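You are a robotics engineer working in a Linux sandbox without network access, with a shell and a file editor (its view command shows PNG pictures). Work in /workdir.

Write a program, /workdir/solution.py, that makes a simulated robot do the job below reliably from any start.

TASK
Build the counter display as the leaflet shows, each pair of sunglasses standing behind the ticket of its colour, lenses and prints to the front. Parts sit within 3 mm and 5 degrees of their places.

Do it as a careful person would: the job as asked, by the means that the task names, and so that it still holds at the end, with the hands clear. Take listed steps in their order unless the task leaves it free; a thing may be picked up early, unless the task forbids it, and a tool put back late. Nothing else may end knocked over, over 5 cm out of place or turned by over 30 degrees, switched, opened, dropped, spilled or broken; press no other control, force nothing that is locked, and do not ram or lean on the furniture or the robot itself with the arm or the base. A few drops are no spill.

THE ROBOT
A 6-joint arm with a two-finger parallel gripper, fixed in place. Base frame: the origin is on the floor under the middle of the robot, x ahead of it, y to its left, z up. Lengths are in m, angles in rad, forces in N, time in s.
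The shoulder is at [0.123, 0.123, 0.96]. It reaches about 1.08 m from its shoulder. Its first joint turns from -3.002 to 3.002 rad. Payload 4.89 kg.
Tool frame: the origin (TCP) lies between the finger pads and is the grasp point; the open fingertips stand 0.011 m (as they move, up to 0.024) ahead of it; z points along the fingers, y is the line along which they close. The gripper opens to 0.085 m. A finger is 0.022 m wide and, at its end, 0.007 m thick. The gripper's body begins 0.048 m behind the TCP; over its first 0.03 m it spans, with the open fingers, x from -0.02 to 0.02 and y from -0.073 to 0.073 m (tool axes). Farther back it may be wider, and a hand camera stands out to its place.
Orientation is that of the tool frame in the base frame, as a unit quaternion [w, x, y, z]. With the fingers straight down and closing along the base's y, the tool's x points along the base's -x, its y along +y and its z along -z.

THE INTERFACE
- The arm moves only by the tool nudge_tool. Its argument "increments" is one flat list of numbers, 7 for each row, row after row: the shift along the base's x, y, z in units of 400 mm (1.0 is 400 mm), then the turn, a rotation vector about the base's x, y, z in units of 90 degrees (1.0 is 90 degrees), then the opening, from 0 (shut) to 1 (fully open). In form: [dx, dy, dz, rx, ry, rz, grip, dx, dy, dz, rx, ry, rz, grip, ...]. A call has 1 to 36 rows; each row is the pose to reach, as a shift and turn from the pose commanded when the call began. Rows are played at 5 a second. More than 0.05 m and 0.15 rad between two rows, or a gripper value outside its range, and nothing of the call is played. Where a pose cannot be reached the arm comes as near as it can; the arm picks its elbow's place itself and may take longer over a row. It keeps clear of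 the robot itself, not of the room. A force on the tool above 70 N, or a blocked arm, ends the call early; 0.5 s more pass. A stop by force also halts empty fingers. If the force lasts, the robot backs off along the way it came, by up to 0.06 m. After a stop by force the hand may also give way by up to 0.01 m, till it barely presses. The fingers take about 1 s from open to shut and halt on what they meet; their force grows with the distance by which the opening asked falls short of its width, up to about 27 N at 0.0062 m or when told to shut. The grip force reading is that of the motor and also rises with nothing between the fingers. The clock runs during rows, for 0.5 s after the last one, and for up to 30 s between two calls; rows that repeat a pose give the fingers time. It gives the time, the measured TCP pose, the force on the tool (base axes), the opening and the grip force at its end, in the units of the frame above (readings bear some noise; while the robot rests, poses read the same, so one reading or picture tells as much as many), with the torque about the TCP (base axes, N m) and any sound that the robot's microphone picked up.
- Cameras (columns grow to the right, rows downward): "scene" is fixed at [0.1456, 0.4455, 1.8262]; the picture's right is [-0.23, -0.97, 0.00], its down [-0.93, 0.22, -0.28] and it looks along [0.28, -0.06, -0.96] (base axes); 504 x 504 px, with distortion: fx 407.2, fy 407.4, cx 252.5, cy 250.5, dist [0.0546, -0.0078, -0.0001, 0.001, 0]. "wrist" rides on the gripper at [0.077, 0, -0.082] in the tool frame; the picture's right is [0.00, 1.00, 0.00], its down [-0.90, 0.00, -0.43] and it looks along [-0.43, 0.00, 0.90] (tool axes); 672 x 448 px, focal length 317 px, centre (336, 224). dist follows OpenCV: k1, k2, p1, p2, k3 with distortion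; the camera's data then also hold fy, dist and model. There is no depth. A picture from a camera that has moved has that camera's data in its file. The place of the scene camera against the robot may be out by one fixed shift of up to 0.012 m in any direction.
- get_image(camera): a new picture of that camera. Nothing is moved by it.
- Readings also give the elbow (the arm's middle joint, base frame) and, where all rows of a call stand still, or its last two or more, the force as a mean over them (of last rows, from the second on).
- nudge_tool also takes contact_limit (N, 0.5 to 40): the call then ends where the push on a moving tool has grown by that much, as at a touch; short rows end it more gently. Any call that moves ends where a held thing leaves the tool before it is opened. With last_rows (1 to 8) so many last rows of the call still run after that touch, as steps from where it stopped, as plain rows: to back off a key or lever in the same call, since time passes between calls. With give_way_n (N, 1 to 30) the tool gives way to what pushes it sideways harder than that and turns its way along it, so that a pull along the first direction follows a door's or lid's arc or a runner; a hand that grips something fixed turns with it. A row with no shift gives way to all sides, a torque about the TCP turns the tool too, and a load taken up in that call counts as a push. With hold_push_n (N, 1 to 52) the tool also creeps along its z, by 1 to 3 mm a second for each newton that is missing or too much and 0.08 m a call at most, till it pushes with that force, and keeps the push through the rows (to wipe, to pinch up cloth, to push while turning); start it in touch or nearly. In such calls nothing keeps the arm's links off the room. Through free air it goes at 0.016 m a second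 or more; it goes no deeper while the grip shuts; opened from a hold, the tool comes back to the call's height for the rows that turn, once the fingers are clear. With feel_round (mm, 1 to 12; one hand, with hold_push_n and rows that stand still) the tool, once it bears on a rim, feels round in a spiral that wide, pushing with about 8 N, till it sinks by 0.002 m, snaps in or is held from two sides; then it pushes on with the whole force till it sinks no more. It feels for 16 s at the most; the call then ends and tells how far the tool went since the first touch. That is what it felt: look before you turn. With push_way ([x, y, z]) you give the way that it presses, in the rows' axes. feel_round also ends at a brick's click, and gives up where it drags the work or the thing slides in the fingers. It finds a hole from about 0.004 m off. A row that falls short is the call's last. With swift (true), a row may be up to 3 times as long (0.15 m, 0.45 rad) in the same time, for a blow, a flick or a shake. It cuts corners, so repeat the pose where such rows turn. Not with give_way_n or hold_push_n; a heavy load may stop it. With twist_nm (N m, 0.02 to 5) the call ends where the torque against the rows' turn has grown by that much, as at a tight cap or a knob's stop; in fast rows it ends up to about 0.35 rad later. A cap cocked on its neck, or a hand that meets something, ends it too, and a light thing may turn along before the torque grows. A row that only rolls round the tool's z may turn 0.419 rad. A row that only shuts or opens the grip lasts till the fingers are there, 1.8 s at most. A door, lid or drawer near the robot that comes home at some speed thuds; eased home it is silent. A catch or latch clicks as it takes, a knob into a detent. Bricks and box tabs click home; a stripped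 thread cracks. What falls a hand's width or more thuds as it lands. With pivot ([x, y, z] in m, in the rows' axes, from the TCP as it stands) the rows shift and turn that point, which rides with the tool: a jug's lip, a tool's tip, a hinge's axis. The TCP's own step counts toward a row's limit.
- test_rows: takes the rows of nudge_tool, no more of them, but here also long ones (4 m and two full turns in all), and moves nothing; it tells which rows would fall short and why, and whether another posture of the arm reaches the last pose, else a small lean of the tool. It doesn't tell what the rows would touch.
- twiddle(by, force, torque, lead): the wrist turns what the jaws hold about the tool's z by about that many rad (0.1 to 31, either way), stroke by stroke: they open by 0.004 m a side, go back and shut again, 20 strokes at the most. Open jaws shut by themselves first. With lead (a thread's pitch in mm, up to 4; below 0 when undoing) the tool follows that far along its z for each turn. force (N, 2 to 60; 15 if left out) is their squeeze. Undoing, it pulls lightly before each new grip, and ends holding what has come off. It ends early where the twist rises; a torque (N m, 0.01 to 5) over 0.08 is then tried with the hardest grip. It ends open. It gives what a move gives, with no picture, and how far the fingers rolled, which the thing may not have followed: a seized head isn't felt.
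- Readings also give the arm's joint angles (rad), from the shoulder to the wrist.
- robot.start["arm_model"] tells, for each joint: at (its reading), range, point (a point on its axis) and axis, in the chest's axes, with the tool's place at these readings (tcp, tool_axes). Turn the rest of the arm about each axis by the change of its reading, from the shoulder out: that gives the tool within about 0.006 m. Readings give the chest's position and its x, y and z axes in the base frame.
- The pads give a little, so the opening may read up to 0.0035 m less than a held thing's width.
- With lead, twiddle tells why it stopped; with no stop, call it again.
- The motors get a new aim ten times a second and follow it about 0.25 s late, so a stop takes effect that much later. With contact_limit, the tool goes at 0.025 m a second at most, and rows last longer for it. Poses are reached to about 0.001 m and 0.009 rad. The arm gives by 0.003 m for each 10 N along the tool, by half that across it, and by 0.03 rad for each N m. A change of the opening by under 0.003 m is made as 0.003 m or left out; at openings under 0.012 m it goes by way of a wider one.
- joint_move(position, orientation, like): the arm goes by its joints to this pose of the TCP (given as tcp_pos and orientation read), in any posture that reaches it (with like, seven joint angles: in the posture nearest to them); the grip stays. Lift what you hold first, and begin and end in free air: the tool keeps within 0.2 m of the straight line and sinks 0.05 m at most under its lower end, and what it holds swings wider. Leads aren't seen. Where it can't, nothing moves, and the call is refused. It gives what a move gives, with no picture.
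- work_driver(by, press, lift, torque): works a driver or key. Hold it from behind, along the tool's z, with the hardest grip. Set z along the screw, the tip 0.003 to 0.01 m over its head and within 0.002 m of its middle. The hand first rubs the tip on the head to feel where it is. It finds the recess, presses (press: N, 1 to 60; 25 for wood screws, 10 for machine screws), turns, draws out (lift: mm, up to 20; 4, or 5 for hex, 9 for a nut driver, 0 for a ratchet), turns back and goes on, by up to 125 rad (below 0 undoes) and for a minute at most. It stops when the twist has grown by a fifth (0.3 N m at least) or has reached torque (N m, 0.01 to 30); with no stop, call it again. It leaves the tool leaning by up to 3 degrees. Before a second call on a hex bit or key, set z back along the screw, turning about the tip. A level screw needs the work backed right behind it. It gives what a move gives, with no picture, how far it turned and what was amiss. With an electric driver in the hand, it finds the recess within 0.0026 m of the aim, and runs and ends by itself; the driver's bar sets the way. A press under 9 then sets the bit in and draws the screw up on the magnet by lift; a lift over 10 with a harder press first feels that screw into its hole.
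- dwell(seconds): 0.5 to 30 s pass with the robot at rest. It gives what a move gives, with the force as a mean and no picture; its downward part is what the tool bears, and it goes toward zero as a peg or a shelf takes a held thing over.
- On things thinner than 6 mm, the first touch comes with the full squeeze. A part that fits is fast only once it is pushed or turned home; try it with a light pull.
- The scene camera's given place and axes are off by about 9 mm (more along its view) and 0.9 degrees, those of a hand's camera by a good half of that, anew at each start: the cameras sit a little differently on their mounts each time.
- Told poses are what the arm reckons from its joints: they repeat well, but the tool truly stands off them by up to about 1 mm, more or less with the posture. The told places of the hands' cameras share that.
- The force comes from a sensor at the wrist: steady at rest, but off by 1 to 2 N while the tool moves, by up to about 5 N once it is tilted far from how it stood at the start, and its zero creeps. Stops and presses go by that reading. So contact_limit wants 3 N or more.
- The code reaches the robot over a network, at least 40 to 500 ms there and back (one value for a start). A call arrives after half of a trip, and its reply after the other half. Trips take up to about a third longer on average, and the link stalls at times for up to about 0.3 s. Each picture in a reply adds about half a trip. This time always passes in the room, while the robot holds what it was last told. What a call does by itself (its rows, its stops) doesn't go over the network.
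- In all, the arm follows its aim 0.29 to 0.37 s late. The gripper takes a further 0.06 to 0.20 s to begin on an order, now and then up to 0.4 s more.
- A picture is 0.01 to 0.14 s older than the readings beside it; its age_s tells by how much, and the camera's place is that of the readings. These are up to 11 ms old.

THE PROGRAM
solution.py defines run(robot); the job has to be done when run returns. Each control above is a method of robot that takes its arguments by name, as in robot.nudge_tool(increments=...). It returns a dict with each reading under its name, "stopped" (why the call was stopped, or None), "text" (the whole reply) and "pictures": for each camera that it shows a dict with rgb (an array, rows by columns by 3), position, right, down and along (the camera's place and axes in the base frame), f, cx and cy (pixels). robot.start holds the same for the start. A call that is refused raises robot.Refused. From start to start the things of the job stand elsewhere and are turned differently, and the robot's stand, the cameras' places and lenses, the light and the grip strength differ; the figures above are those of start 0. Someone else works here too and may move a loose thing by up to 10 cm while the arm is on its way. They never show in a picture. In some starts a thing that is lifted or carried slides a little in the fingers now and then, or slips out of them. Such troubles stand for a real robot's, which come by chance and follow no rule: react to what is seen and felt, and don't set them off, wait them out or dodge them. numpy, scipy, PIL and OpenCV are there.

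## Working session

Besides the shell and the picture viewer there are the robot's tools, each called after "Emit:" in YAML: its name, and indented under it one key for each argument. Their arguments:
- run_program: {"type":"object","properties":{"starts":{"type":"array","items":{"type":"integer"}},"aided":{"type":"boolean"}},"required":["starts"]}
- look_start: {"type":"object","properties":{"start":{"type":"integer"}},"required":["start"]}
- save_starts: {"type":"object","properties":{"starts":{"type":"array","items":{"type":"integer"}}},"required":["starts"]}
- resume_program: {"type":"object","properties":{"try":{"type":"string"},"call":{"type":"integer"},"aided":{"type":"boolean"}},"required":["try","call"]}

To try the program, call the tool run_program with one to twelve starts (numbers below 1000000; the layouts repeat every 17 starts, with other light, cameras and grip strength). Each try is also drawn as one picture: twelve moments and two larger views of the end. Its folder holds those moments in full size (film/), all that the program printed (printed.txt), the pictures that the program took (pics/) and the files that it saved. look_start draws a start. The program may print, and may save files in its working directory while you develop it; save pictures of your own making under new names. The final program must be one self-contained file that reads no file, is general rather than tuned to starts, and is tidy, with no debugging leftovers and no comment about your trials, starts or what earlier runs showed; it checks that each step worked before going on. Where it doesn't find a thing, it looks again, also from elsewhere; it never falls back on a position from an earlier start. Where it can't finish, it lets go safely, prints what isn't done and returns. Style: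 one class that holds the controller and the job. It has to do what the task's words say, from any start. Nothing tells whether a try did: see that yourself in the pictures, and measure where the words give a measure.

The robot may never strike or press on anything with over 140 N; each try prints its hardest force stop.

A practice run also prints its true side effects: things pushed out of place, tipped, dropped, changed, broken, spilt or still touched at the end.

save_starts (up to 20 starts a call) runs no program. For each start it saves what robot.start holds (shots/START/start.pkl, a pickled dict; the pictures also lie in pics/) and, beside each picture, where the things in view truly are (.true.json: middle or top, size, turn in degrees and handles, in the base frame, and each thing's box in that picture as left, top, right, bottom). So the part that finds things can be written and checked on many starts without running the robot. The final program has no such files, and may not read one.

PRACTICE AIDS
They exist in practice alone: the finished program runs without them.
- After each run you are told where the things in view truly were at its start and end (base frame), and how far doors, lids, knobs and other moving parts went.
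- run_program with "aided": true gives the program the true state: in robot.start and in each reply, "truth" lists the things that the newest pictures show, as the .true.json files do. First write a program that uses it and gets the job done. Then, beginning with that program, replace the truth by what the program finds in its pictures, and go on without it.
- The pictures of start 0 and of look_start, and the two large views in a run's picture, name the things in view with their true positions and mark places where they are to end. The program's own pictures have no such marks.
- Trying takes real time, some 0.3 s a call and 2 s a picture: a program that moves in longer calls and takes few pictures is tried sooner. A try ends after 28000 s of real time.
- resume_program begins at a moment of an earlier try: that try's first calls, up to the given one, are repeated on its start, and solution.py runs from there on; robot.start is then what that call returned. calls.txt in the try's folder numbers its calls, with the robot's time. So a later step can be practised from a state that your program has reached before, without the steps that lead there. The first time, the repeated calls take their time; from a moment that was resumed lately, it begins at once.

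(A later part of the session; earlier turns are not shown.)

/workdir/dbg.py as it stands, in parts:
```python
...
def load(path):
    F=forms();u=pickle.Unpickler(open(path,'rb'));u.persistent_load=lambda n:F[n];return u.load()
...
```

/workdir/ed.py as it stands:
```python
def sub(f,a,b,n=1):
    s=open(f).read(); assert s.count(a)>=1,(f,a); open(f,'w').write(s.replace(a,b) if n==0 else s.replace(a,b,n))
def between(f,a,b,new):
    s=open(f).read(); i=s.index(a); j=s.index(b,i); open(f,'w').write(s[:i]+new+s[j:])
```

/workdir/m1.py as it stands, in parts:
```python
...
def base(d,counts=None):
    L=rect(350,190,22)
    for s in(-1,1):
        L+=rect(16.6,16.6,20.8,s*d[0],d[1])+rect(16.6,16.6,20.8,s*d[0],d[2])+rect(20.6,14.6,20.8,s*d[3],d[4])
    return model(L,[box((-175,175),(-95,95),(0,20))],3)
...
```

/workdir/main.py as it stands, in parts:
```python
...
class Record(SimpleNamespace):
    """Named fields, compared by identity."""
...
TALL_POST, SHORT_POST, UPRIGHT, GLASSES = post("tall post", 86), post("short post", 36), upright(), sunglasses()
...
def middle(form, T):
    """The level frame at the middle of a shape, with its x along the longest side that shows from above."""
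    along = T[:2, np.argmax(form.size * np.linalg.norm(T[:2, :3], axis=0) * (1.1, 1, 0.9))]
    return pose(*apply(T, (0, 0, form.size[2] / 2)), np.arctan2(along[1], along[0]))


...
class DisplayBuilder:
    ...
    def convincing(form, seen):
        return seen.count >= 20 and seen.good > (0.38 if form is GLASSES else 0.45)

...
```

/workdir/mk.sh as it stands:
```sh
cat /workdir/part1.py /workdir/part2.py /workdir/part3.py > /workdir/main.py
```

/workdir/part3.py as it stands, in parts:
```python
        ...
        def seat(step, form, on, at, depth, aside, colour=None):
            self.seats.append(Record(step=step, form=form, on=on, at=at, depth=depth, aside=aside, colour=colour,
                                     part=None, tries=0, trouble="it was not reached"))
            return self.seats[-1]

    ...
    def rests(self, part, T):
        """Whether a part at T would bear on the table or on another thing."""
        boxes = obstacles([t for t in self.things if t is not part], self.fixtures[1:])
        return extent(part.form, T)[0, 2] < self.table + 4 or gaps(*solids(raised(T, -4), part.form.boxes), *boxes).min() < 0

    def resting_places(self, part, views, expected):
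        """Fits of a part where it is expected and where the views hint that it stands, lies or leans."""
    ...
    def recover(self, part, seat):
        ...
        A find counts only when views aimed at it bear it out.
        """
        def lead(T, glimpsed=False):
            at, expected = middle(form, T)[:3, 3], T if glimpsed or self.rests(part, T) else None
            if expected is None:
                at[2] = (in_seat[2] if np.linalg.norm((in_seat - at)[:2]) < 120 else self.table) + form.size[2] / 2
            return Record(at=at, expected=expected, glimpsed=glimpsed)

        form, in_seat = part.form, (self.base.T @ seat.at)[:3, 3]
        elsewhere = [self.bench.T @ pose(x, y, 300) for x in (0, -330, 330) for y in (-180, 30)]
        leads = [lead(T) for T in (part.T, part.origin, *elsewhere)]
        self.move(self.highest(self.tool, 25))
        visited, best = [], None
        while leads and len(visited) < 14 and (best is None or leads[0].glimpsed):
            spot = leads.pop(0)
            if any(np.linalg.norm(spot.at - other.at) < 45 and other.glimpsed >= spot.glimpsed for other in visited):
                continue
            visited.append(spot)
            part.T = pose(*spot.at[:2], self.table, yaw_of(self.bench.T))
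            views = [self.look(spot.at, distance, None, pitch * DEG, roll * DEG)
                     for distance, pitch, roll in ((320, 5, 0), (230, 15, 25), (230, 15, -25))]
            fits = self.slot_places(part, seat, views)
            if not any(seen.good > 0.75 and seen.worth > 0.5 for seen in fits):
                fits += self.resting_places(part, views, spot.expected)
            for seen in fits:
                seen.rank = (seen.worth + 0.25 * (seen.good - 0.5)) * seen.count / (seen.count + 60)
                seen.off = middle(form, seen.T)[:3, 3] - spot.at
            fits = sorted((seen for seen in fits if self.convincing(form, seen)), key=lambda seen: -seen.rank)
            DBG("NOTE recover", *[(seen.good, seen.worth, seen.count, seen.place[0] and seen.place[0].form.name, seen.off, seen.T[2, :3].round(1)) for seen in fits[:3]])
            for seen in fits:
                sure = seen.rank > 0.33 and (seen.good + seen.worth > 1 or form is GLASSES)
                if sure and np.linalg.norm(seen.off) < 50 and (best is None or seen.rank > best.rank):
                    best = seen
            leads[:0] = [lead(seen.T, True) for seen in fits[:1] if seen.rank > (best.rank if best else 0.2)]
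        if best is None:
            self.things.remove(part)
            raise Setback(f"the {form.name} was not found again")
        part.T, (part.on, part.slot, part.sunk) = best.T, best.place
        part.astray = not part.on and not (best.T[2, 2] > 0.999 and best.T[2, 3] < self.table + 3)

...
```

```bash
cd /workdir && sed -n 900,1190p part3.py
```

```text
    def spots_for(self, form, R):
        """Level frames on the table at which a shape in the attitude R is safe from falling over the front or the left end."""
        grid = itertools.product(*(np.arange(a + 20, b, 30) for a, b in zip(self.bench.low, self.bench.high)))
        spots = np.array([self.bench.T @ pose(x, y, 0, k * np.pi / 4) for x, y in grid for k in range(8)])
        size = np.ptp(extent(form, R), axis=0)
        for edge in (self.bench.edge, self.bench.T @ pose(self.bench.low[0] - 40, yaw=-np.pi / 2)):
            inward = (inv(edge) @ spots)[:, 1]
            spots = spots[inward[:, 3] - abs(inward[:, :2]) @ size[:2] / 2 > 40 + 0.7 * size[2]]
        return spots

    def stand_up(self, part):
        """Sets a fallen part down upright, or else so that the next turn can do that, or else where there is more room.

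        Sunglasses can be stood up only when they lie on their lenses. A hold that pushes a neighbour aside is tried only once.
        """
        holds = [Record(G=G, width=width, opening=width + slack, lift=30,
                        cost=cost + toll + 4 * sum(np.allclose(G, other) for other in part.failed)
                        + self.approach_cost(part.T @ G, width + slack, part, [], 30, -6))
                 for cost, G, width in self.slant_grasps(part.form) if (part.T @ G)[2, 2] < -0.5 and abs((part.T @ G)[2, 1]) < 0.6
                 for slack, toll in ((18, 0), (9, 2))]
        if part.form is not GLASSES:
            aims = [(R, self.spots_for(part.form, R), (60,)) for R in (np.eye(4), ON_SIDE, inv(ON_SIDE))
                    if R[2, 2] > 0.5 or R[2, :3] @ part.T[2, :3] < 0.7]
        elif part.T[2, 1] > 0.7:
            aims = [(np.eye(4), np.array([self.bench.edge @ pose(x, 24, 0, np.pi) for x in range(-550, 551, 25)]), (91,))]
        else:
            aims = [(ON_FACE, self.spots_for(GLASSES, np.eye(4)), (35, 62))]
        tried = any(np.allclose(hold.G, other) for hold in holds for other in part.failed)
        usable = [hold for hold in holds if hold.cost < (26 if tried else np.inf)]
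        plan = next(filter(None, (self.plan_turn(part, R, usable, *where) for R, *where in aims)), None)
        if usable and not plan:
            wanted = min(holds, key=lambda hold: (aims[0][0] @ hold.G)[2, 2])
            spots = self.spots_for(part.form, part.T)
            hands = spots @ raised(resting(part.form, part.T), 10) @ wanted.G
            room = self.clearance(hands, wanted.opening, [t for t in self.things if t is not part])
            roomy = self.reaches(hands, 40) & (room > 12) & (apart(spots, self.on_table(middle(part.form, part.T))) > 50)
            plan = self.plan_turn(part, part.T, usable, spots[roomy], (60,))
        if plan is None:
            part.failed = []
            return self.rake(part)
        cost, hold, goal = plan
        DBG("NOTE stand up", cost, goal[2, :3], (inv(self.bench.T) @ goal)[:2, 3], hold.G[:3, 2:].T)
        part.origin, part.on = part.T, None
        self.pick(part, hold)
        self.lower_onto(goal)
        self.let_go(part, goal)
        part.astray, part.sunk, part.failed = True, 0, []

    def plan_draw(self, thing, wall, depth, opening, distance):
        """The tool's poses that hook the fingertips so deep behind a wall's top edge and draw it along its y, or None."""
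        for tilt, flip in itertools.product((10, 20, 30, 40, 50, 58, -5, -9, -13, -20), (1, -1)):
            hook = pose(0, -depth * max(np.tan(tilt * DEG), 0) - 4, -depth, flip * 90 * DEG)
            T = wall @ hook @ turn("y", flip * tilt * DEG) @ DOWN @ pose(11 * flip, 0, -fingertip(opening))
            way = np.array([raised(T, 35), raised(T, 15)] + [shifted(T, wall[:3, 1] * d) for d in np.linspace(0, distance + 4, 8)])
            others = [t for t in self.things if t is not thing]
            if self.reaches(way, 3).all() and self.clearance(way, opening, others).min() > 3:
                return Record(way=way, opening=opening, shift=wall[:3, 1] * distance)
        return None

    def draw(self, thing, plan, pace=4.0, force=25):
        """Draws a thing along with the fingertips."""
        DBG("draw", plan.shift, np.degrees(np.arccos(-plan.way[0, 2, 2])))
        self.travel(plan.way[0], plan.opening)
        seen = self.fit(thing.form, thing.T, [self.picture()], (2, 2, 0.3, 0, 0, 0.02), self.around(thing),
                        middle(thing.form, thing.T))
        if not self.convincing(thing.form, seen):
            raise Setback(f"the {thing.form.name} is no longer where it was")
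        way = seen.T @ inv(thing.T) @ plan.way
        self.move(way[2], 3.0, contact_limit=5)
        self.move(way[-1], pace, contact_limit=force)
        DBG("drawn", self.force, (inv(way[-1]) @ self.tool)[:3, 3])
        back = (way[2] - way[-1])[:3, 3]
        self.move(shifted(self.tool, 4 * back / np.linalg.norm(back[:2])), pace)
        self.move(self.within_reach(raised(self.tool, 45)), 8.0)
        self.shift(thing, shifted(seen.T, plan.shift))

    def tipped(self, seats):
        """Those of the seats whose cradles lean forward on their posts."""
        return [seat for seat in seats if seat.form is CRADLE and rotvec(inv(self.base.T) @ seat.part.T)[0] > 1.8 * DEG]

    def set_upright(self, seat):
        """Pushes a tipped cradle back by its front, with a finger on each side of its ticket; one that leans far also up."""
        cradle = seat.part
        more = 30 * np.clip(rotvec(inv(self.base.T) @ cradle.T)[0] - 3.3 * DEG, 0, 6 * DEG)
        plan = self.plan_draw(cradle, pose(*apply(cradle.T, (0, -25.5, 22)), yaw_of(self.base.T)), 6, 60.0, 3.5 + more)
        if plan is None:
            return
        plan.way[-1] = raised(plan.way[-1], 3 * more)
        with contextlib.suppress(Setback):
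            self.draw(cradle, plan, 1.0, 3)
            for other, part in itertools.product(self.seats, self.things):
                if seat in (other, *other.on) and part.slot is other.at and not part.astray:
                    part.T = self.base.T @ other.at

    def room_after(self, part, way):
        """The room that a part has once it is drawn that far over the table; none where it cannot get there."""
        swept = np.array([shifted(part.T, s * way) for s in np.linspace(0, 1, 20)])
        others = obstacles([t for t in self.things if t is not part], self.fixtures[2:])
        room = gaps(*solids(swept, part.form.boxes), *others).min(-1)
        end = (inv(self.bench.T) @ middle(part.form, swept[-1]))[:2, 3]
        free = room.min() > min(room[0] - 1, 5) and (end > self.bench.low + 25).all() and (end < self.bench.high).all()
        return room[-1] if free else -np.inf

    def rake(self, part):
        """Draws a fallen part to where it lies nearer and has more room."""
        def trouble(way):
            return (max(self.radius(shifted(frame, way)) - 820, 0) / 10 + max(50 - self.room_after(part, way), 0) / 5
                    + np.linalg.norm(way) / 100)

        frame = middle(part.form, part.T)
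        sides = [frame @ pose(yaw=k * np.pi / 2) for k in range(4)]
        for side, distance in sorted(itertools.product(sides, range(30, 151, 20)), key=lambda o: trouble(o[0][:3, 1] * o[1]))[:8]:
            low, high = extent(part.form, inv(side) @ part.T)
            plan = self.plan_draw(part, side @ pose(0, low[1], high[2]), min(high[2] - low[2] - 0.5, 0.75 * (high[2] - low[2]) + 1),
                                  np.clip(0.5 * (high[0] - low[0]) - 8, 2, 70), distance)
            if plan and np.isfinite(trouble(plan.shift)):
                part.astray = True
                return self.draw(part, plan)
        raise Setback(f"no way was found to stand the {part.form.name} up")

    def bring_base_within_reach(self):
        """Draws the base nearer, by less than 5 cm, where the arm cannot lift a part over its seat."""
        origin = self.base.T
        for _ in range(3):
            spare = min(self.posture(np.array([raised(self.base.T @ seat.at @ G, seat.depth + 8) for cost, G, _ in
                                               self.grasps(seat.form) if cost < 4])).spare.max() for seat in self.seats[:4])
            distance = min(14 - 1.1 * spare, 46 - apart(origin, self.base.T))
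            DBG("spare", spare)
            if spare > 8 or distance < 3:
                return
            facing = self.base.T[:2, 1] @ (self.arm.root[:2] - self.base.T[:2, 3]) > 0
            plan = self.plan_draw(self.base, self.base.T @ pose(yaw=0 if facing else np.pi) @ pose(0, -95, 22), 12, 60.0, distance)
            if plan:
                self.draw(self.base, plan)
                self.sight(self.base)

    def free_cradle(self, part, seat):
        """Draws a cradle by its recess to where it can be grasped, or else by its near end toward the robot."""
        start = part.T
        for distance, side in itertools.product(range(20, 201, 20), range(4)):
            wall = start @ pose(0, 6, 22, side * 90 * DEG) @ pose(0, 78 if side % 2 else 16.5)
            if np.isinf(self.room_after(part, wall[:3, 1] * (distance + 10))):
                continue
            plan = self.plan_draw(part, wall, 4.5, 6.0 if side % 2 else 60.0, distance + 8)
            part.T = shifted(start, wall[:3, 1] * distance)
            grasp = plan and self.plan_grasp(part, seat)
            part.T = start
            if grasp:
                self.draw(part, plan)
                return self.sight(part)
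        end = min((part.T @ pose(x, 6, 22) for x in (-63, 63)), key=self.radius)
        for distance, swing in itertools.product((100, 50), sorted(range(-48, 49, 4), key=abs)):
            wall = pose(*end[:3, 3], self.bearing(end) + (90 + swing) * DEG) @ pose(0, 8)
            plan = np.isfinite(self.room_after(part, wall[:3, 1] * distance)) and self.plan_draw(part, wall, 4.5, 6.0, distance)
            if plan:
                self.draw(part, plan)
                break
        raise Setback("the cradle lies where it cannot be grasped")

    def choose_part(self, seat):
        """The part for a seat, such that the parts left over suit the seats left over."""
        seated = [s.part for s in self.seats]
        parts = [t for t in self.things if t.form is seat.form and t.colour == seat.colour and t not in seated]
        seats = [seat] + [s for s in self.seats if s.form is seat.form and s.colour == seat.colour and not s.part and s is not seat]
        if not parts:
            raise Setback(f"the {seat.form.name} is lost")
        if len(parts) == 1 or seat.form is not CRADLE or any(t.astray or t.on for t in parts):
            return min(parts, key=lambda t: (not t.astray and t.on is not self.base, self.radius(t.T)))
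        costs = [[getattr(self.plan_grasp(part, s), "cost", 100 + 50 * (s is seat)) for part in parts] for s in seats]
        DBG("NOTE costs", np.array(costs))
        return parts[linear_sum_assignment(costs)[1][0]]

    def fill(self, seat):
        """Brings a part of the right kind to a seat."""
        part = self.choose_part(seat)
        DBG("=====", seat.form.name, seat.colour, seat.at[:3, 3])
        DBG.state(self)
        for below in self.tipped(seat.on):
            self.set_upright(below)
        if not part.astray and part.on is not self.base:
            self.sight(part)
        if part.astray:
            self.recover(part, seat)
        if part.on is self.base:
            if self.in_place(seat, part) and self.check(seat, part):
                return
            if part.astray:
                raise Setback(f"the {part.form.name} was not made out in its seat")
        if part.form.lettering and part.on is not self.base:
            self.read_front(part)
        if not stands(part.T):
            return self.stand_up(part)
        if part.on and part.on.form is TICKET_RACK:
            part.T = part.on.T @ part.slot
        grasp = self.plan_grasp(part, seat)
        if grasp is None and part.form is CRADLE:
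            self.free_cradle(part, seat)
            grasp = self.plan_grasp(part, seat)
        if grasp is None and part.form is not MIRROR:
            if part.on or part.form is not TICKET:
                grasp = self.plan_grasp(part, seat, least=-5)
            if grasp is None and not part.on:
                return self.stand_up(part)
        part.origin = part.T
        if grasp is None and part.form is MIRROR:
            first = self.plan_grasp(part, Record(at=REST, on=[], depth=0))
            if first:
                self.pick(part, first)
                part.T = rest = self.base.T @ REST @ first.turn
                grasp = self.plan_grasp(part, seat, first.G[:3, 1])
                if grasp:
                    self.square_up(grasp, True, rest)
        elif grasp:
            self.pick(part, grasp)
            if part.form is MIRROR:
                self.square_up(grasp, False)
        if grasp is None:
            raise Setback(f"no grasp was found for the {part.form.name}")
        self.place(seat, grasp)
        if not self.check(seat, part):
            DBG("NOTE askew")
            part.failed.append(grasp.G)
            raise Setback(f"the {part.form.name} does not sit right")

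    def inspect(self):
        """Looks the display over from three sides; tells whether it was in order.

        It empties the seats whose parts are out of place and carry nothing, and sets tipped cradles upright.
        """
        views = [self.look(apply(self.base.T, (0, -35, 80)), 300, self.heading + swing * DEG, pitch * DEG)
                 for swing, pitch in ((-40, 45), (0, 5), (40, 45))]
        self.fit_base(views)
        filled = [seat for seat in self.seats if seat.part]
        for seat in filled:
            seat.trouble = None if self.sits_right(seat, seat.part, views) else f"the {seat.form.name} does not sit right"
            if seat.trouble: DBG("NOTE final", seat.form.name, seat.colour, seat.at[:2, 3])
        wrong = [seat for seat in filled if seat.trouble and not any(seat in other.on for other in filled)]
        tipped = self.tipped(filled)
        for seat in tipped:
            self.set_upright(seat)
        for seat in wrong:
            seat.part = None
        return not wrong and not tipped

    def fill_seats(self, last_step):
        """Fills the empty seats up to that step in their order, each once its carriers are in place; tries anew after a setback."""
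        while True:
            waiting = [seat for seat in self.seats if seat.step <= last_step and not seat.part and seat.tries < 10
                       and all(below.part for below in seat.on)]
            if not waiting:
                return
            seat = waiting[0]
            seat.tries += 1
            try:
                self.fill(seat)
                seat.trouble = None if seat.part else f"the {seat.form.name} has fallen over"
            except Setback as setback:
                DBG("SETBACK", setback)
                seat.trouble = str(setback)
                if self.held:
                    self.put_away()

    def build(self):
        """Does the job, and prints what is left undone."""
        try:
            if not self.seats:
                self.take_stock()
                DBG.state(self)
            if not self.seats[0].part:
                self.bring_base_within_reach()
            for last_step in (7, 8):
                for _ in range(3):
                    self.fill_seats(last_step)
                    DBG.state(self)
                    if self.inspect():
                        break
                self.fill_seats(last_step)
        except Setback as setback:
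            print(f"Stopped: {setback}.")
            if self.held:
                self.set_down_here()
        for seat in self.seats:
            if seat.trouble:
                print(f"Not done: step {seat.step}, {seat.colour + ' ' if seat.colour else ''}{seat.form.name}: {seat.trouble}.")


def run(robot):
    DisplayBuilder(robot).build()
```

```bash
cd /workdir && sed -n 236,292p part3.py; sed -n 262,300p part2.py
```

```text
            top = apply(part.T, (0, 0, 0.7 * part.form.size[2]))
            view = self.look(top, distance, self.bearing(part.T) + swing * DEG, pitch * DEG)
            found = self.locate(carrier, [view])
            for other in self.things:
                if not (other.on or other.astray or other is carrier) and self.project(view, other.T, other.form.P)[1].mean() > 0.8:
                    self.locate(other, [view], sought=False)
            if found and part.on:
                seen = self.fit_seated(part, [view])
                found = self.convincing(part.form, seen) or part.form is MIRROR
                part.T = seen.T if found else part.T
            if found:
                return
        part.astray = True
        raise Setback(f"the {part.form.name} was not found")

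    def slot_places(self, part, seat, views):
        """Fits of a part in or over its seat and its rack's slot, where they are near."""
        spot, fits = part.T, []
        for on, at, depth in [(self.base, seat.at, seat.depth)] + [part.home] * bool(part.home):
            if np.linalg.norm((on.T @ at - spot)[:2, 3]) < 120:
                if on is self.base:
                    self.fit_base(views)
                else:
                    self.locate(on, views)
                part.T, part.on, part.slot = on.T @ at, on, at
                seated = self.fit_placed(part, views) if on is self.base else self.fit_seated(part, views)
                seated.worth += 0.08
                heights = [] if part.form is MIRROR else range(0, int(depth) + 1, 4)
                loose = [self.fit_free(part, raised(seated.T, height), views) for height in heights]
                fits += [Record(**vars(seen), place=(on, at, depth)) for seen in [seated] + loose]
        part.T, part.on = spot, None
        return fits

    def rests(self, part, T):
        """Whether a part at T would bear on the table or on another thing."""
        boxes = obstacles([t for t in self.things if t is not part], self.fixtures[1:])
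        return extent(part.form, T)[0, 2] < self.table + 4 or gaps(*solids(raised(T, -4), part.form.boxes), *boxes).min() < 0

    def resting_places(self, part, views, expected):
        """Fits of a part where it is expected and where the views hint that it stands, lies or leans."""
        form, others, hints = part.form, [t for t in self.things if t is not part], [expected] * (expected is not None)
        floors = {0} | {2 * round((apply(t.T, t.form.P)[:, 2].max() - self.table) / 2)
                        for t in others if t.form in (BASE, CRADLE, *RACKS) and apart(t.T, part.T) < 400}
        boxes = obstacles([t for t in others if t.form is not GLASSES], self.fixtures[1:])
        smooth = [1 / (1 + np.sqrt(slopes(view, 1.0)[..., ::2].sum(2)) / 0.04) - 1 for view in views]
        for R, height in itertools.product([np.eye(4), *form.falls], floors):
            length, width, top = np.ptp(extent(form, R), axis=0)
            looks = [(smooth, (length - 5, width - 5, 5), top)] * (form.tone != "metal" and not part.colour)
            if part.colour or form.tone:
                toned = [self.tone(view, part.colour or form.tone) for view in views]
                looks.append((toned, form.bar, form.level) if stands(R) else (toned, (length, width, 10), 0.7 * top))
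            for images, bar, level in looks:
                poses = [T @ raised(resting(form, R), height) for T, score in
                         self.bars(Record(bar=bar, level=level + height), views, images, part.T, (440, 440), 12) if score > 0.1]
                poses = [T for T in poses if gaps(*solids(T, form.boxes), *boxes).min() > -10 and self.rests(part, T)]
                hints += poses[:2 if height else 4]
        fits = [self.weigh(part, self.refine(form, T, views, part.colour, others), views) for T in hints]
        told = np.eye(4)
        told[:3, :3] = Rotation.from_matrix(np.array([picture[k] for k in ("right", "down", "along")]).T).as_matrix()
        told[:3, 3] = np.array(picture["position"]) * 1000
        rgb = picture["rgb"]
        view = Record(rgb=rgb, smooth=cv2.GaussianBlur(np.float32(rgb), (0, 0), 0.6), f=picture["f"], dist=picture.get("dist"),
                      centre=np.array([picture["cx"], picture["cy"]]) - 0.5, slopes={}, tones={}, told=told, tool=None,
                      hand=hand_boxes(self.gap + 2 * bool(self.held))[:14])
        if on_hand:
            self.tool[:3, :3] = (told @ inv(MOUNT))[:3, :3]
            view.tool = self.tool.copy()
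            if self.held:
                self.held.T = self.tool @ self.grip
        DBG.view(self, view)
        return view

    def camera(self, view):
        return view.told if view.tool is None else view.tool @ self.eye

    def project(self, view, T, P):
        """The pixels of points in the frame T, and which of them the picture shows past the fingers."""
        C = apply(inv(self.camera(view)) @ T, P)
        uv = pixels(view, C)
        return uv, (C[..., 2] > 20) & in_picture(view, uv) & (sample(self.past_fingers(view), uv) > 0.9)

    def past_fingers(self, view):
        """A mask of the pixels that the fingers leave free."""
        if "free" not in view.tones:
            mask = view.tones["free"] = np.ones(view.rgb.shape[:2], np.float32)
            for lo, hi in view.hand[:10] + [[-1.5], [1.5]] if view.tool is not None else ():
                uv = pixels(view, apply(inv(self.eye), list(itertools.product(*zip(lo, hi)))))
                cv2.fillConvexPoly(mask, cv2.convexHull(np.clip(uv, -9999, 9999).astype(np.int32)), 0)
        return view.tones["free"]

    def tone(self, view, name):
        """How much each pixel looks like that material."""
        if name not in view.tones:
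            tint = tints(view.smooth) - self.cast
            bare = (abs(tint[::3, ::3, :2]).max(2) < 0.04) & (abs(tint[::3, ::3, 2]) < 0.5)
            tint[..., 2] -= np.median(tint[::3, ::3, 2][bare]) if bare.sum() > 500 else 0
```

```bash
cd /workdir && cat solution.py; cat dbg.py; cat rec.py | head -60; cat viz.py; ls runs/078_start168 | head -80
```

```text
import sys,os; sys.path.insert(0,'/workdir')
import main,dbg,stage
from main import *
from rec import Rec
def run(robot):
    robot=Rec(robot); dbg.DBG.start(robot)
    job=eval(open('/workdir/resume.txt').read()) if os.path.exists('/workdir/resume.txt') else {}
    if isinstance(job,list):
        here=np.array(robot.start['tcp_pos'])*1000
        job=min(job,key=lambda j:np.linalg.norm(dbg.load('/workdir/runs/'+j['state']+'.pkl')['tool'][:3,3]-here))
    if 'state' in job:
        c=main.DisplayBuilder.__new__(main.DisplayBuilder)
        vars(c).update(dbg.load('/workdir/runs/'+job['state']+'.pkl'));c.robot=robot
        for t in c.things: vars(t).setdefault('origin',t.T)
        vars(c.arm).setdefault('rest',[0.9,-0.095,0.0,2.03,1.93,1.571,0.9]);vars(c.arm).setdefault('fold',np.array([-2.62,3.094]))
        for s in c.seats: vars(s).update(tries=0,trouble=None if s.part else 'not reached')
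        vars(c).setdefault('midway',[])
        if not hasattr(c.bench,'edge'):
            top=raised(c.bench.T,c.table-c.bench.T[2,3]);c.bench.T=top;c.bench.edge=top@pose(0,c.bench.low[1]-20+job['edge'][0],0,job['edge'][1]*DEG);c.fixtures[0]=solids(c.bench.edge,EDGE.boxes)
        if len(c.fixtures)==2:
            (A,a),leaf=c.fixtures;c.fixtures=[(A[:1],a[:1]),(A[1:],a[1:]),leaf]
        c.take_reading(robot.dwell(seconds=0.5))
    else: c=main.DisplayBuilder(robot)
    if 'drop' in job: stage.install(c,robot,job['drop'],job.get('seed',0)+int(abs(c.arm.root[2]*1000+c.tool[0,3]*100))%1000)
    if 'do' in job: exec(job['do'])
    if 'seats' in job:
        if not c.seats: c.take_stock();DBG.state(c)
        for i in job['seats']:
            seat=c.seats[i]
            for _ in range(8):
                if seat.part: break
                try: c.fill(seat)
                except Setback as s:
                    DBG('SETBACK',s)
                    if c.held: c.put_away()
        DBG.state(c)
    else: c.build()
import numpy as np,pickle,time,io
def forms():
    import main
    return {f.name:f for f in vars(main).values() if isinstance(f,main.Record) and hasattr(f,'P')}
def dump(obj,path):
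    F={id(f):n for n,f in forms().items()}
    p=pickle.Pickler(open(path,'wb'));p.persistent_id=lambda o:F.get(id(o));p.dump(obj)
def load(path):
    F=forms();u=pickle.Unpickler(open(path,'rb'));u.persistent_load=lambda n:F[n];return u.load()
class D:
    f=None;robot=None;fits=None;echo=False
    def start(s,robot): s.f=open('dbg.txt','w');s.robot=robot;s.fits=open('fits.pkl','wb');s.t=time.time()
    def fmt(s,x):
        if isinstance(x,np.ndarray): return '['+' '.join(s.fmt(v) for v in x)+']'
        if isinstance(x,(list,tuple)): return '('+' '.join(s.fmt(v) for v in x)+')'
        if isinstance(x,(float,np.floating)): return ('%.2f'%x if abs(x)<10 else '%.1f'%x)
        return str(x)
    def __call__(s,*a):
        t='#%d '%(s.robot.n if s.robot else 0)+' '.join(s.fmt(x) for x in a)
        if s.f: s.f.write(t+'\n');s.f.flush()
        if s.echo: print(t)
    def move(s,c,goal,options):
        r=c.reading
        snd=[l[:90] for l in r['text'].split('\n') if 'reach' in l or 'sound' in l or 'heard' in l]
        if r['stopped'] or snd: s('  move',str(r['stopped'])[:60],c.tool[:3,3]-goal[:3,3],'gap',c.gap,'F',c.force,snd)
    def view(s,c,v): v.n=s.robot.n if s.robot else 0
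    def state(s,c):
        if s.f:
            dump({k:v for k,v in vars(c).items() if k not in('robot','reading')},'state%d.pkl'%s.robot.n);pickle.dump(dict(cast=c.cast),open('state.pkl','wb'))
    def fit(s,c,form,res,views,others):
        if s.fits: pickle.dump(dict(n=s.robot.n,form=form.name,T=res.T,good=res.good,count=res.count,eye=c.eye,views=[v.n for v in views],others=[(o.form.name,o.T) for o in others]),s.fits);s.fits.flush()
DBG=D()
import pickle,sys
class Rec:
    def __init__(s,robot): s._r=robot; s.start=robot.start; s.Refused=robot.Refused; s.f=open('log.pkl','wb'); pickle.dump(('start',{},robot.start),s.f); s.n=0
    def __getattr__(s,name):
        def call(**kw):
            r=getattr(s._r,name)(**kw); s.n+=1; pickle.dump((name,kw,r),s.f); s.f.flush(); return r
        return call
def read(d):
    f=open(d+'/log.pkl','rb');out=[]
    while True:
        try: out.append(pickle.load(f))
        except EOFError: return out
import sys,pickle,glob,numpy as np,cv2
import main,rec
from main import *
from dev import stack
np.set_printoptions(suppress=True,precision=2,linewidth=200)
FORMS={f.name:f for f in vars(main).values() if isinstance(f,Record) and hasattr(f,'P')}
class R: pass
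def rundir(s): return s if '/' in str(s) else sorted(glob.glob('runs/*_start%s'%s))[-1]
def load(s,want=None):
    d=rundir(s);L=rec.read(d);r=R();r.start=L[0][2];c=DisplayBuilder(r);V={}
    for n,(name,kw,res) in enumerate(L[1:],1):
        if name=='get_image':
            if want is None or n in want:
                cam=kw['camera'];V[n]=c.make_view(res['pictures'][cam],cam=='wrist');V[n].n=n
        elif 'tcp_pos' in res: c.take_reading(res)
    F=[];f=open(d+'/fits.pkl','rb')
    try:
        while True: F.append(pickle.load(f))
    except EOFError: pass
    c.eye=F[-1]['eye'];c.table=740.
    try: c.cast=pickle.load(open(d+'/state.pkl','rb'))['cast']
    except Exception: pass
    return c,V,F,L
def overlay(c,v,items,s=2,crop=None):
    im=cv2.resize(np.clip(v.rgb[...,::-1]*min(2,215/np.percentile(v.rgb,97)),0,255).astype(np.uint8),None,fx=s,fy=s,interpolation=cv2.INTER_CUBIC);U=[np.zeros((0,2))]
    for k,(m,T,others) in enumerate(items):
        uv=c.visible(v,m,T,others).uv
        U.append(uv)
        for p in uv: cv2.circle(im,tuple(np.clip(np.round(((p+.5)*s-.5)*16),-99999,99999).astype(int)),12,[(0,0,255),(0,255,0),(255,0,255),(255,255,0)][k%4],-1,cv2.LINE_AA,4)
    U=np.vstack(U)
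    if crop is not None and len(U):
        a=(np.maximum(U.min(0)-crop,0)*s).astype(int);b=((U.max(0)+crop)*s).astype(int);im=im[a[1]:b[1],a[0]:b[0]]
    im=np.ascontiguousarray(im[::-1,::-1]);cv2.putText(im,str(v.n),(3,14),0,.5,(0,255,255));return im
def items(F,n,only=None):
    return [(f.get('mouth') or FORMS[f['form']],f['T'],[Record(form=FORMS[a],T=T) for a,T in f['others']]) for f in F if f['n']==n and f['views'][-1]==n and (only is None or only in f['form'])]
if __name__=='__main__':
    # viz.py start scale percol n n n ...   (n:form crops to that form; n: draws nothing)
    s,per=float(sys.argv[2]),int(sys.argv[3]);specs=[a.split(':') for a in sys.argv[4:]]
    c,V,F,L=load(sys.argv[1],{int(a[0]) for a in specs})
    ims=[overlay(c,V[int(a[0])],items(F,int(a[0]),(a[1] or '-') if len(a)>1 else None),s,25 if len(a)>1 else None) for a in specs]
    stack([ims[i:i+per] for i in range(0,len(ims),per)],'v/a.png')
calls.txt
dbg.txt
film
film.png
fits.pkl
log.pkl
pics
printed.txt
solution.py
state.pkl
state113.pkl
state139.pkl
state164.pkl
state188.pkl
state213.pkl
state252.pkl
state277.pkl
state302.pkl
state324.pkl
state346.pkl
state37.pkl
state374.pkl
state402.pkl
state434.pkl
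state448.pkl
state515.pkl
state521.pkl
state547.pkl
state570.pkl
state596.pkl
state60.pkl
state621.pkl
state82.pkl
```

```bash
cd /workdir && cp solution.py wrapper_cur.py && sed -n '/#448/,/#515/p' runs/078_start168/dbg.txt | grep -v travel | cut -c1-330 | head -40; python3 viz.py runs/078_start168 1 3 451: 453: 455: 457: 459: 461:
```

```text
#448   move stopped in row 10: the held thing left the tool; the command [-0.36 -0.73 0.43] gap 0.00 F [-0.70 -0.20 -0.40] (heard: thud)
#448 SETBACK the ticket left the fingers
#448 ===== ticket green [85.0 -9.50 107.0]
#455 base 0.59 591 [0.51 -0.44 -0.59] 0.12
#455 NOTE recover
#461 NOTE recover (0.72 0.55 629 None [104.3 106.9 17.5] [0.00 -0.00 1.00]) (0.66 0.52 628 None [104.8 107.5 16.1] [0.00 -0.00 1.00]) (0.61 0.52 635 None [105.3 107.4 18.4] [-0.00 -0.10 1.00])
#467 base 0.65 498 [0.18 0.08 -0.04] -0.06
#467 NOTE recover (0.49 0.45 264 None [4.52 6.70 -0.20] [0.00 -0.00 1.00])
#473 NOTE recover (0.74 0.54 519 None [124.9 -5.69 22.6] [0.00 0.00 1.00]) (0.77 0.50 519 None [124.9 -5.66 23.1] [-0.00 0.00 1.00]) (0.62 0.47 513 None [126.9 -5.71 22.9] [0.00 -0.10 1.00])
#479 base 0.89 240 [-0.23 0.62 0.30] 0.04
#479 NOTE recover (0.47 0.54 136 None [-25.5 -156.0 -107.2] [0.00 -0.00 1.00])
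#485 NOTE recover (0.49 0.34 641 None [6.84 307.9 -0.97] [0.00 0.60 0.80])
#491 NOTE recover
#497 NOTE recover (0.52 0.31 393 None [-80.9 213.8 -0.20] [-0.00 -0.00 1.00])
#503 NOTE recover
#509 NOTE recover
#515 NOTE recover
```

View /workdir/v/a.png

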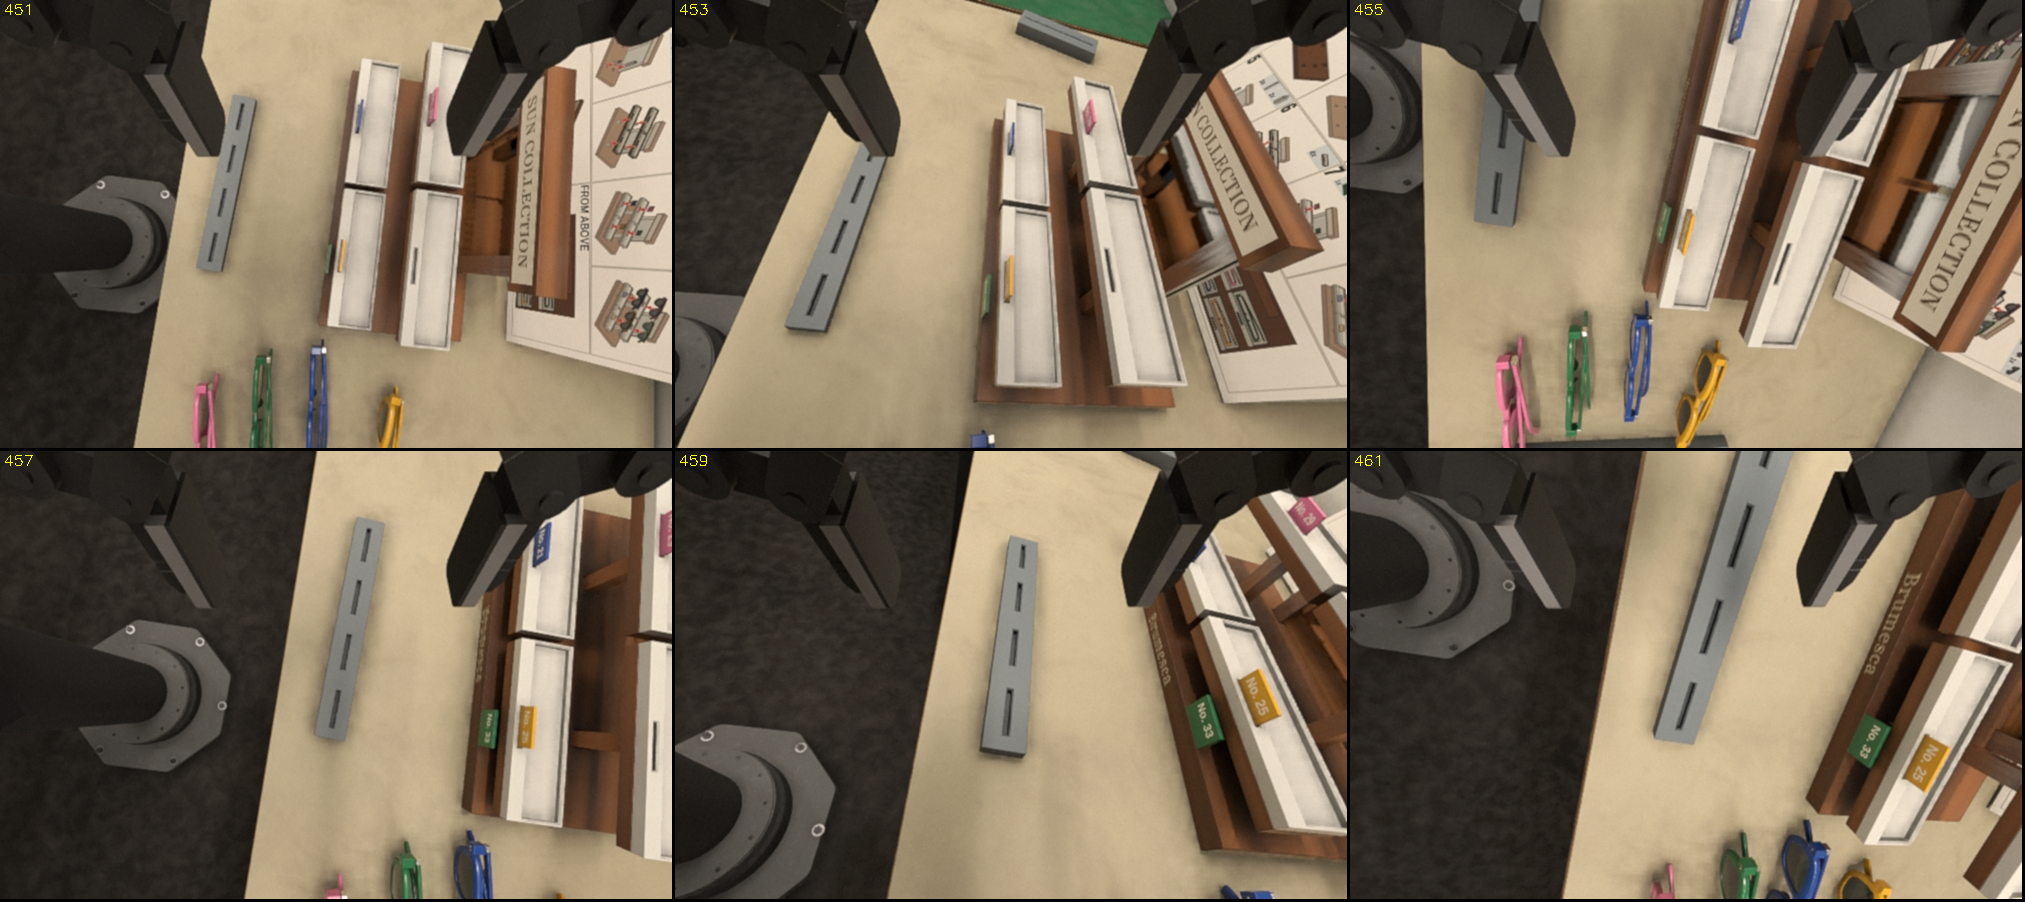

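```bash
cd /workdir && cp part3.py p3_v20.py && python3 - <<'E'
from ed import sub
sub('part3.py','''        def lead(T, glimpsed=False):
            at, expected = middle(form, T)[:3, 3], T if glimpsed or self.rests(part, T) else None
            if expected is None:
                at[2] = (in_seat[2] if np.linalg.norm((in_seat - at)[:2]) < 120 else self.table) + form.size[2] / 2
            return Record(at=at, expected=expected, glimpsed=glimpsed)
''','''        def lead(T, earlier=()):
            at, expected = middle(form, T)[:3, 3], T if earlier or self.rests(part, T) else None
            if expected is None:
                at[2] = (in_seat[2] if np.linalg.norm((in_seat - at)[:2]) < 120 else self.table) + form.size[2] / 2
            return Record(at=at, expected=expected, glimpsed=bool(earlier), earlier=list(earlier))
''')
sub('part3.py','''                fits += self.resting_places(part, views, spot.expected)
            for seen in fits:
''','''                fits += self.resting_places(part, views, spot.expected)
                if spot.glimpsed and not any(map(sure, fits)):
                    fits += self.resting_places(part, views + spot.earlier, spot.expected)
            for seen in fits:
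''')
sub('part3.py','''                seen.rank = (seen.worth + 0.25 * (seen.good - 0.5)) * seen.count / (seen.count + 60)
                seen.off = middle(form, seen.T)[:3, 3] - spot.at
''','''                seen.rank, seen.off = rank(seen), middle(form, seen.T)[:3, 3] - spot.at
''')
sub('part3.py','''                sure = seen.rank > 0.33 and (seen.good + seen.worth > 1 or form is GLASSES)
                if sure and np.linalg.norm(seen.off) < 50 and (best is None or seen.rank > best.rank):
                    best = seen
            leads[:0] = [lead(seen.T, True) for seen in fits[:1] if seen.rank > (best.rank if best else 0.2)]
''','''                if sure(seen) and np.linalg.norm(seen.off) < 50 and (best is None or seen.rank > best.rank):
                    best = seen
            leads[:0] = [lead(seen.T, views) for seen in fits[:1] if seen.rank > (best.rank if best else 0.2)]
''')
sub('part3.py','''        form, in_seat = part.form, (self.base.T @ seat.at)[:3, 3]
        elsewhere''','''        def rank(seen):
            return (seen.worth + 0.25 * (seen.good - 0.5)) * seen.count / (seen.count + 60)

        def sure(seen):
            return self.convincing(form, seen) and rank(seen) > 0.33 and (seen.good + seen.worth > 1 or form is GLASSES)

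        form, in_seat = part.form, (self.base.T @ seat.at)[:3, 3]
        elsewhere''')
E
sh mk.sh; echo "dict(state='078_start168/state448',seats=[15])" > resume.txt; python3 -c "
import dbg
s=dbg.load('runs/078_start168/state448.pkl')
for i,x in enumerate(s['seats']): print(i,x.form.name,x.colour,bool(x.part))"; grep -n "^448\|^ *448" runs/078_start168/calls.txt
```

```text
0 upright None True
1 upright None True
2 mirror None True
3 header None True
4 tall post None True
5 tall post None True
6 short post None True
7 short post None True
8 cradle None True
9 cradle None True
10 cradle None True
11 cradle None True
12 ticket blue True
13 ticket yellow True
14 ticket pink True
15 ticket green False
16 sunglasses blue False
17 sunglasses yellow False
18 sunglasses pink False
19 sunglasses green False
448:448 915.2 s nudge_tool
```

Emit:
resume_program:
  try: "078_start168"
  call: 448
  aided: true

```text
start 168: the program ran to its end; ended at 1338 s after 181 calls; force stops 0; side effects: none; picture: runs/079_start168/film.png
truly, at the start (base frame, m): display base middle [0.45, 0.611, 0.751], turned -46.0 degrees; short post middle [0.822, 0.219, 0.763], turned -115.0 degrees; display cradle middle [0.081, 0.673, 0.751], turned -43.0 degrees; blue ticket middle [0.3, 0.418, 0.757], turned -48.0 degrees; blue sunglasses middle [0.577, 0.363, 0.764], turned -41.0 degrees; short post middle [0.483, 0.387, 0.763], turned -14.0 degrees; display cradle middle [0.128, 0.738, 0.751], turned -44.0 degrees; yellow ticket middle [0.26, 0.463, 0.757], turned -48.0 degrees; yellow sunglasses middle [0.676, 0.391, 0.764], turned -53.0 degrees; tall post middle [0.687, 0.229, 0.794], turned -47.0 degrees; display cradle middle [0.203, 0.784, 0.751],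 turned -52.0 degrees; pink ticket middle [0.22, 0.508, 0.757], turned -48.0 degrees; pink sunglasses middle [0.528, 0.238, 0.764], turned -37.0 degrees; tall post middle [0.723, 0.263, 0.794], turned -47.0 degrees; display cradle middle [0.322, 0.974, 0.751], turned -133.0 degrees; green ticket middle [0.34, 0.374, 0.757], turned -48.0 degrees
truly, at the end (base frame, m): display base middle [0.45, 0.611, 0.751], turned -46.0 degrees; display cradle middle [0.347, 0.63, 0.793], turned -46.0 degrees; blue ticket middle [0.333, 0.616, 0.809], turned -46.0 degrees; blue sunglasses middle [0.577, 0.363, 0.764], turned -41.0 degrees; display cradle middle [0.463, 0.506, 0.793], turned -46.0 degrees; yellow ticket middle [0.447, 0.489, 0.805], turned -46.0 degrees; yellow sunglasses middle [0.676, 0.391, 0.764], turned -53.0 degrees; tall post middle [0.403, 0.683, 0.794], turned -46.0 degrees; display cradle middle [0.398, 0.68, 0.843], turned -46.0 degrees; pink ticket middle [0.385, 0.666, 0.859], turned -46.0 degrees; pink sunglasses middle [0.528, 0.238, 0.764], turned -37.0 degrees; tall post middle [0.521, 0.561, 0.794], turned 44.0 degrees; display cradle middle [0.517, 0.557, 0.843], turned -46.0 degrees; green ticket middle [0.503, 0.544, 0.859], turned -46.0 degrees; green sunglasses middle [0.544, 0.306, 0.764], turned -40.0 degrees; grooved upright middle [0.451, 0.716, 0.829], turned 134.0 degrees
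```

```bash
cd /workdir && grep -v "travel\|align" runs/079_start168/dbg.txt | cut -c1-260 | head -90
```

```text
#1 ===== ticket green [85.0 -9.50 107.0]
#8 base 0.58 593 [0.63 -0.46 -0.52] 0.18
#8 NOTE recover (0.58 0.39 297 None [59.2 -143.6 -55.2] [-0.70 0.30 0.60])
#14 NOTE recover (0.78 0.53 621 None [-59.6 140.8 -30.0] [-0.00 0.00 1.00]) (0.57 0.47 621 None [-59.3 141.7 -28.7] [-0.00 -0.10 1.00]) (0.61 0.43 623 None [-56.6 135.2 -24.4] [-1.00 -0.10 0.10])
#20 base 0.69 519 [-0.21 0.13 0.06] -0.04
#20 NOTE recover (0.61 0.48 583 None [2.15 -0.70 2.68] [0.10 0.20 1.00])
#22 lettering ticket green 83.9 11.5 True
#22 NOTE stand up 16.5 [0.00 0.00 1.00] [111.6 -151.2] [[0.00 0.56 -0.83] [0.00 -20.7 34.2]]
#22 grasp 12.5 [0.00 -20.7 34.2] 34.0 54.0
#24 pregrasp 0.45 210 [-1.05 -4.72 0.95] [-1.24 -1.56 -8.27]
#24 SETBACK the ticket is no longer where it was
#24 ===== ticket green [85.0 -9.50 107.0]
#31 base 0.68 527 [0.26 0.20 -0.01] -0.05
#31 NOTE recover (0.64 0.48 581 None [0.03 -0.20 0.48] [0.10 0.20 1.00])
#33 lettering ticket green 89.3 11.5 True
#33 NOTE stand up 17.0 [0.00 0.00 1.00] [111.6 -151.2] [[0.00 0.56 -0.83] [0.00 -20.7 34.2]]
#33 grasp 12.9 [0.00 -20.7 34.2] 34.0 54.0
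#35 pregrasp 0.39 190 [-2.26 -3.39 0.93] [0.97 1.12 6.45]
#35 SETBACK the ticket is no longer where it was
#35 ===== ticket green [85.0 -9.50 107.0]
#42 base 0.65 531 [-0.01 -0.42 -0.17] -0.03
#42 NOTE recover (0.61 0.48 573 None [-1.19 0.58 -2.78] [0.10 0.10 1.00])
#44 lettering ticket green 72.6 14.5 True
#44 NOTE stand up 15.5 [0.00 0.00 1.00] [81.6 -151.2] [[0.00 0.56 -0.83] [0.00 -20.7 34.2]]
#44 grasp 11.5 [0.00 -20.7 34.2] 34.0 54.0
#46 pregrasp 0.71 207 [-0.55 -2.09 0.43] [-1.70 -1.44 -14.2]
#49 gripped 0.00 36.0 [-1.10 -0.40 0.90] [-0.29 0.78 -0.25]
#51 SETBACK the fingers did not get hold of the ticket
#51 ===== ticket green [85.0 -9.50 107.0]
#58 base 0.63 492 [-0.02 0.02 0.20] 0.04
#58 NOTE recover (0.52 0.24 129 None [3.05 10.8 -0.01] [0.10 0.10 1.00])
#64 NOTE recover (0.64 0.50 204 None [143.8 -12.0 23.5] [-0.00 -0.30 1.00]) (0.50 0.52 216 None [144.2 -14.3 22.1] [0.00 0.00 1.00]) (0.60 0.50 191 None [144.2 -12.3 23.4] [0.00 -0.30 1.00])
#70 base 0.67 566 [-0.13 0.24 -0.28] -0.11
#70 NOTE recover (0.70 0.44 401 None [0.06 -0.07 0.05] [-0.00 -0.30 1.00]) (0.77 0.31 198 None [0.26 -0.23 0.14] [-0.00 -0.30 1.00])
#72 lettering ticket green 57.9 10.5 True
#72 NOTE stand up 59.0 [0.02 -0.28 -0.96] [-191.8 -211.0] [[0.00 0.56 0.83] [0.00 -20.7 -1.42]]
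#72 grasp 50.8 [0.00 -20.7 -1.42] 146.0 54.0
#74 pregrasp 0.84 83 [0.11 -1.19 0.36] [0.02 -0.23 -0.80]
#76   move stopped in row 4: the force on the tool changed by as much a [-0.09 -0.43 21.5] gap 54.3 F [-0.60 0.20 -0.70] ()
#77 SETBACK the fingers did not get hold of the ticket
#77 ===== ticket green [85.0 -9.50 107.0]
#84 base 0.73 572 [0.32 -0.02 0.05] 0.07
#84 NOTE recover (0.92 0.62 708 None [-41.7 -42.0 -33.9] [0.00 1.00 0.00]) (0.89 0.56 708 None [-41.7 -42.0 -33.7] [0.00 1.00 0.00])
#90 NOTE recover (0.77 0.61 624 None [-0.55 -0.17 0.25] [-0.00 1.00 -0.00]) (0.76 0.61 624 None [-0.56 -0.18 0.20] [0.00 1.00 0.00]) (0.86 0.56 636 None [-0.49 -0.01 -0.31] [0.00 1.00 -0.10])
#92 lettering ticket green 82.2 8.50 False
#92 NOTE stand up 17.4 [-0.00 -1.00 0.00] [-309.5 -229.2] [[0.00 1.00 0.00] [0.00 -23.1 12.5]]
#92 grasp 5.26 [0.00 -23.1 12.5] 90.0 54.0
#94 pregrasp 0.97 186 [-0.03 0.47 0.83] [-0.00 -0.17 0.00]
#98   move stopped in row 8: the force on the tool changed by as much a [-0.04 0.23 1.34] gap 41.2 F [-0.30 0.10 -0.70] ()
#99 gripped 35.9 36.0 [-0.60 0.20 1.30] [0.24 -0.38 0.86]
#100 anchor 0.64 44 [0.30 0.00 0.17] 0.00
#102 held ticket  (0.34 0.67 [-0.23 0.00 -0.62] 0.05) 
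#104 held ticket  (0.45 0.66 [-0.05 -0.00 0.14] 0.02) 
#105   move stopped in row 19: the force on the tool changed by as much  [0.19 0.07 5.74] gap 35.9 F [-0.60 0.10 -0.40] ()
#105 rested [-0.60 0.10 -0.40] [-0.10 0.26 -0.17]
#108 ===== ticket green [85.0 -9.50 107.0]
#115 NOTE recover (0.86 0.66 609 None [0.94 -0.02 0.01] [-0.00 -1.00 0.00]) (0.86 0.66 609 None [0.94 -0.02 0.02] [0.00 1.00 -0.00]) (0.91 0.60 642 None [0.93 -0.05 -0.32] [-0.00 -1.00 -0.00])
#117 lettering ticket green 79.6 16.0 True
#117 NOTE stand up 15.3 [0.00 0.00 1.00] [-308.4 -241.2] [[0.00 0.83 -0.56] [0.00 -23.9 22.2]]
#117 grasp 7.50 [0.00 -23.9 22.2] 56.0 54.0
#119 pregrasp 0.80 182 [0.34 0.52 -0.35] [0.00 0.17 -0.00]
#123   move stopped in row 6: the force on the tool changed by as much a [0.09 0.16 3.33] gap 41.2 F [-0.70 0.50 1.20] ()
#124 gripped 35.9 36.0 [-1.50 0.90 2.40] [-0.85 1.00 -0.31]
#125 anchor 0.77 143 [0.09 0.02 -0.84] 0.02
#127 held ticket  (0.38 0.74 [-0.27 0.01 0.03] 0.12) 
#127 NOTE inward 73.8 [0.00 51.2 0.00]
#130 held ticket  (0.28 0.97 [0.11 0.03 0.03] -0.01) 
#131   move stopped in row 19: the force on the tool changed by as much  [-0.32 -0.11 6.06] gap 35.9 F [0.10 -0.50 -1.80] ()
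#131 rested [0.10 -0.50 -1.80] [0.14 0.31 0.06]
#134 ===== ticket green [85.0 -9.50 107.0]
#141 NOTE recover (0.85 0.57 553 None [1.26 1.11 -0.04] [-0.00 -0.00 1.00]) (0.85 0.56 553 None [1.26 1.11 -0.04] [0.00 0.00 1.00]) (0.82 0.52 553 None [1.43 1.22 0.07] [-0.00 -0.00 1.00])
#143 lettering ticket green 5.18 16.0 False
#145 lettering ticket green 54.7 18.5 True
#145 grasp 7.37 [0.00 0.00 36.4] 0.00 25.0
#147 pregrasp 0.99 230 [0.32 0.35 -0.06] [0.00 0.00 -0.40]
#150 gripped 2.90 3.00 [-0.30 0.30 -0.50] [0.48 0.96 -0.09]
#151 anchor 0.90 107 [-0.36 0.05 0.00] -0.03
#153 held ticket  (0.23 0.89 [-0.08 -0.03 0.01] -0.03) 
#153 NOTE inward 72.4 [0.00 52.6 0.00]
#157 held ticket  (0.27 0.87 [0.05 -0.16 -0.11] -0.03) 
#159 held ticket  (0.28 0.85 [-0.01 0.00 -0.01] -0.04) 
#159 base 1.00 27 [-0.92 0.80 0.33] 0.01
#159 carrier cradle 0.82 610 [-0.93 1.25 0.44] [-0.40 -0.03 0.24]
#165 insert (0 0) 7.02 [-0.40 0.10 -0.60] [-0.02 0.78 -0.72]
#170 insert (0 0) 6.32 [-0.20 0.20 -0.50] [-0.88 -0.06 -0.02]
#174 insert (0 0) 6.02 [-0.60 0.10 -0.40] [-0.04 -0.21 0.28]
#181 base 0.83 144 [-0.86 0.57 0.42] 0.13
#181 placed cradle 1239 (0.91 0.68 [0.41 0.71 0.38] [0.02 -0.03 0.11]) (0.91 0.68 [0.41 0.71 0.38] [0.02 -0.03 0.11])
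#181 placed ticket 287 (0.88 0.56 [-0.38 -0.45 -0.35] [-0.13 0.21 0.82]) (0.83 0.58 [-0.41 -0.18 -0.56] [0.67 0.59 0.43])
```

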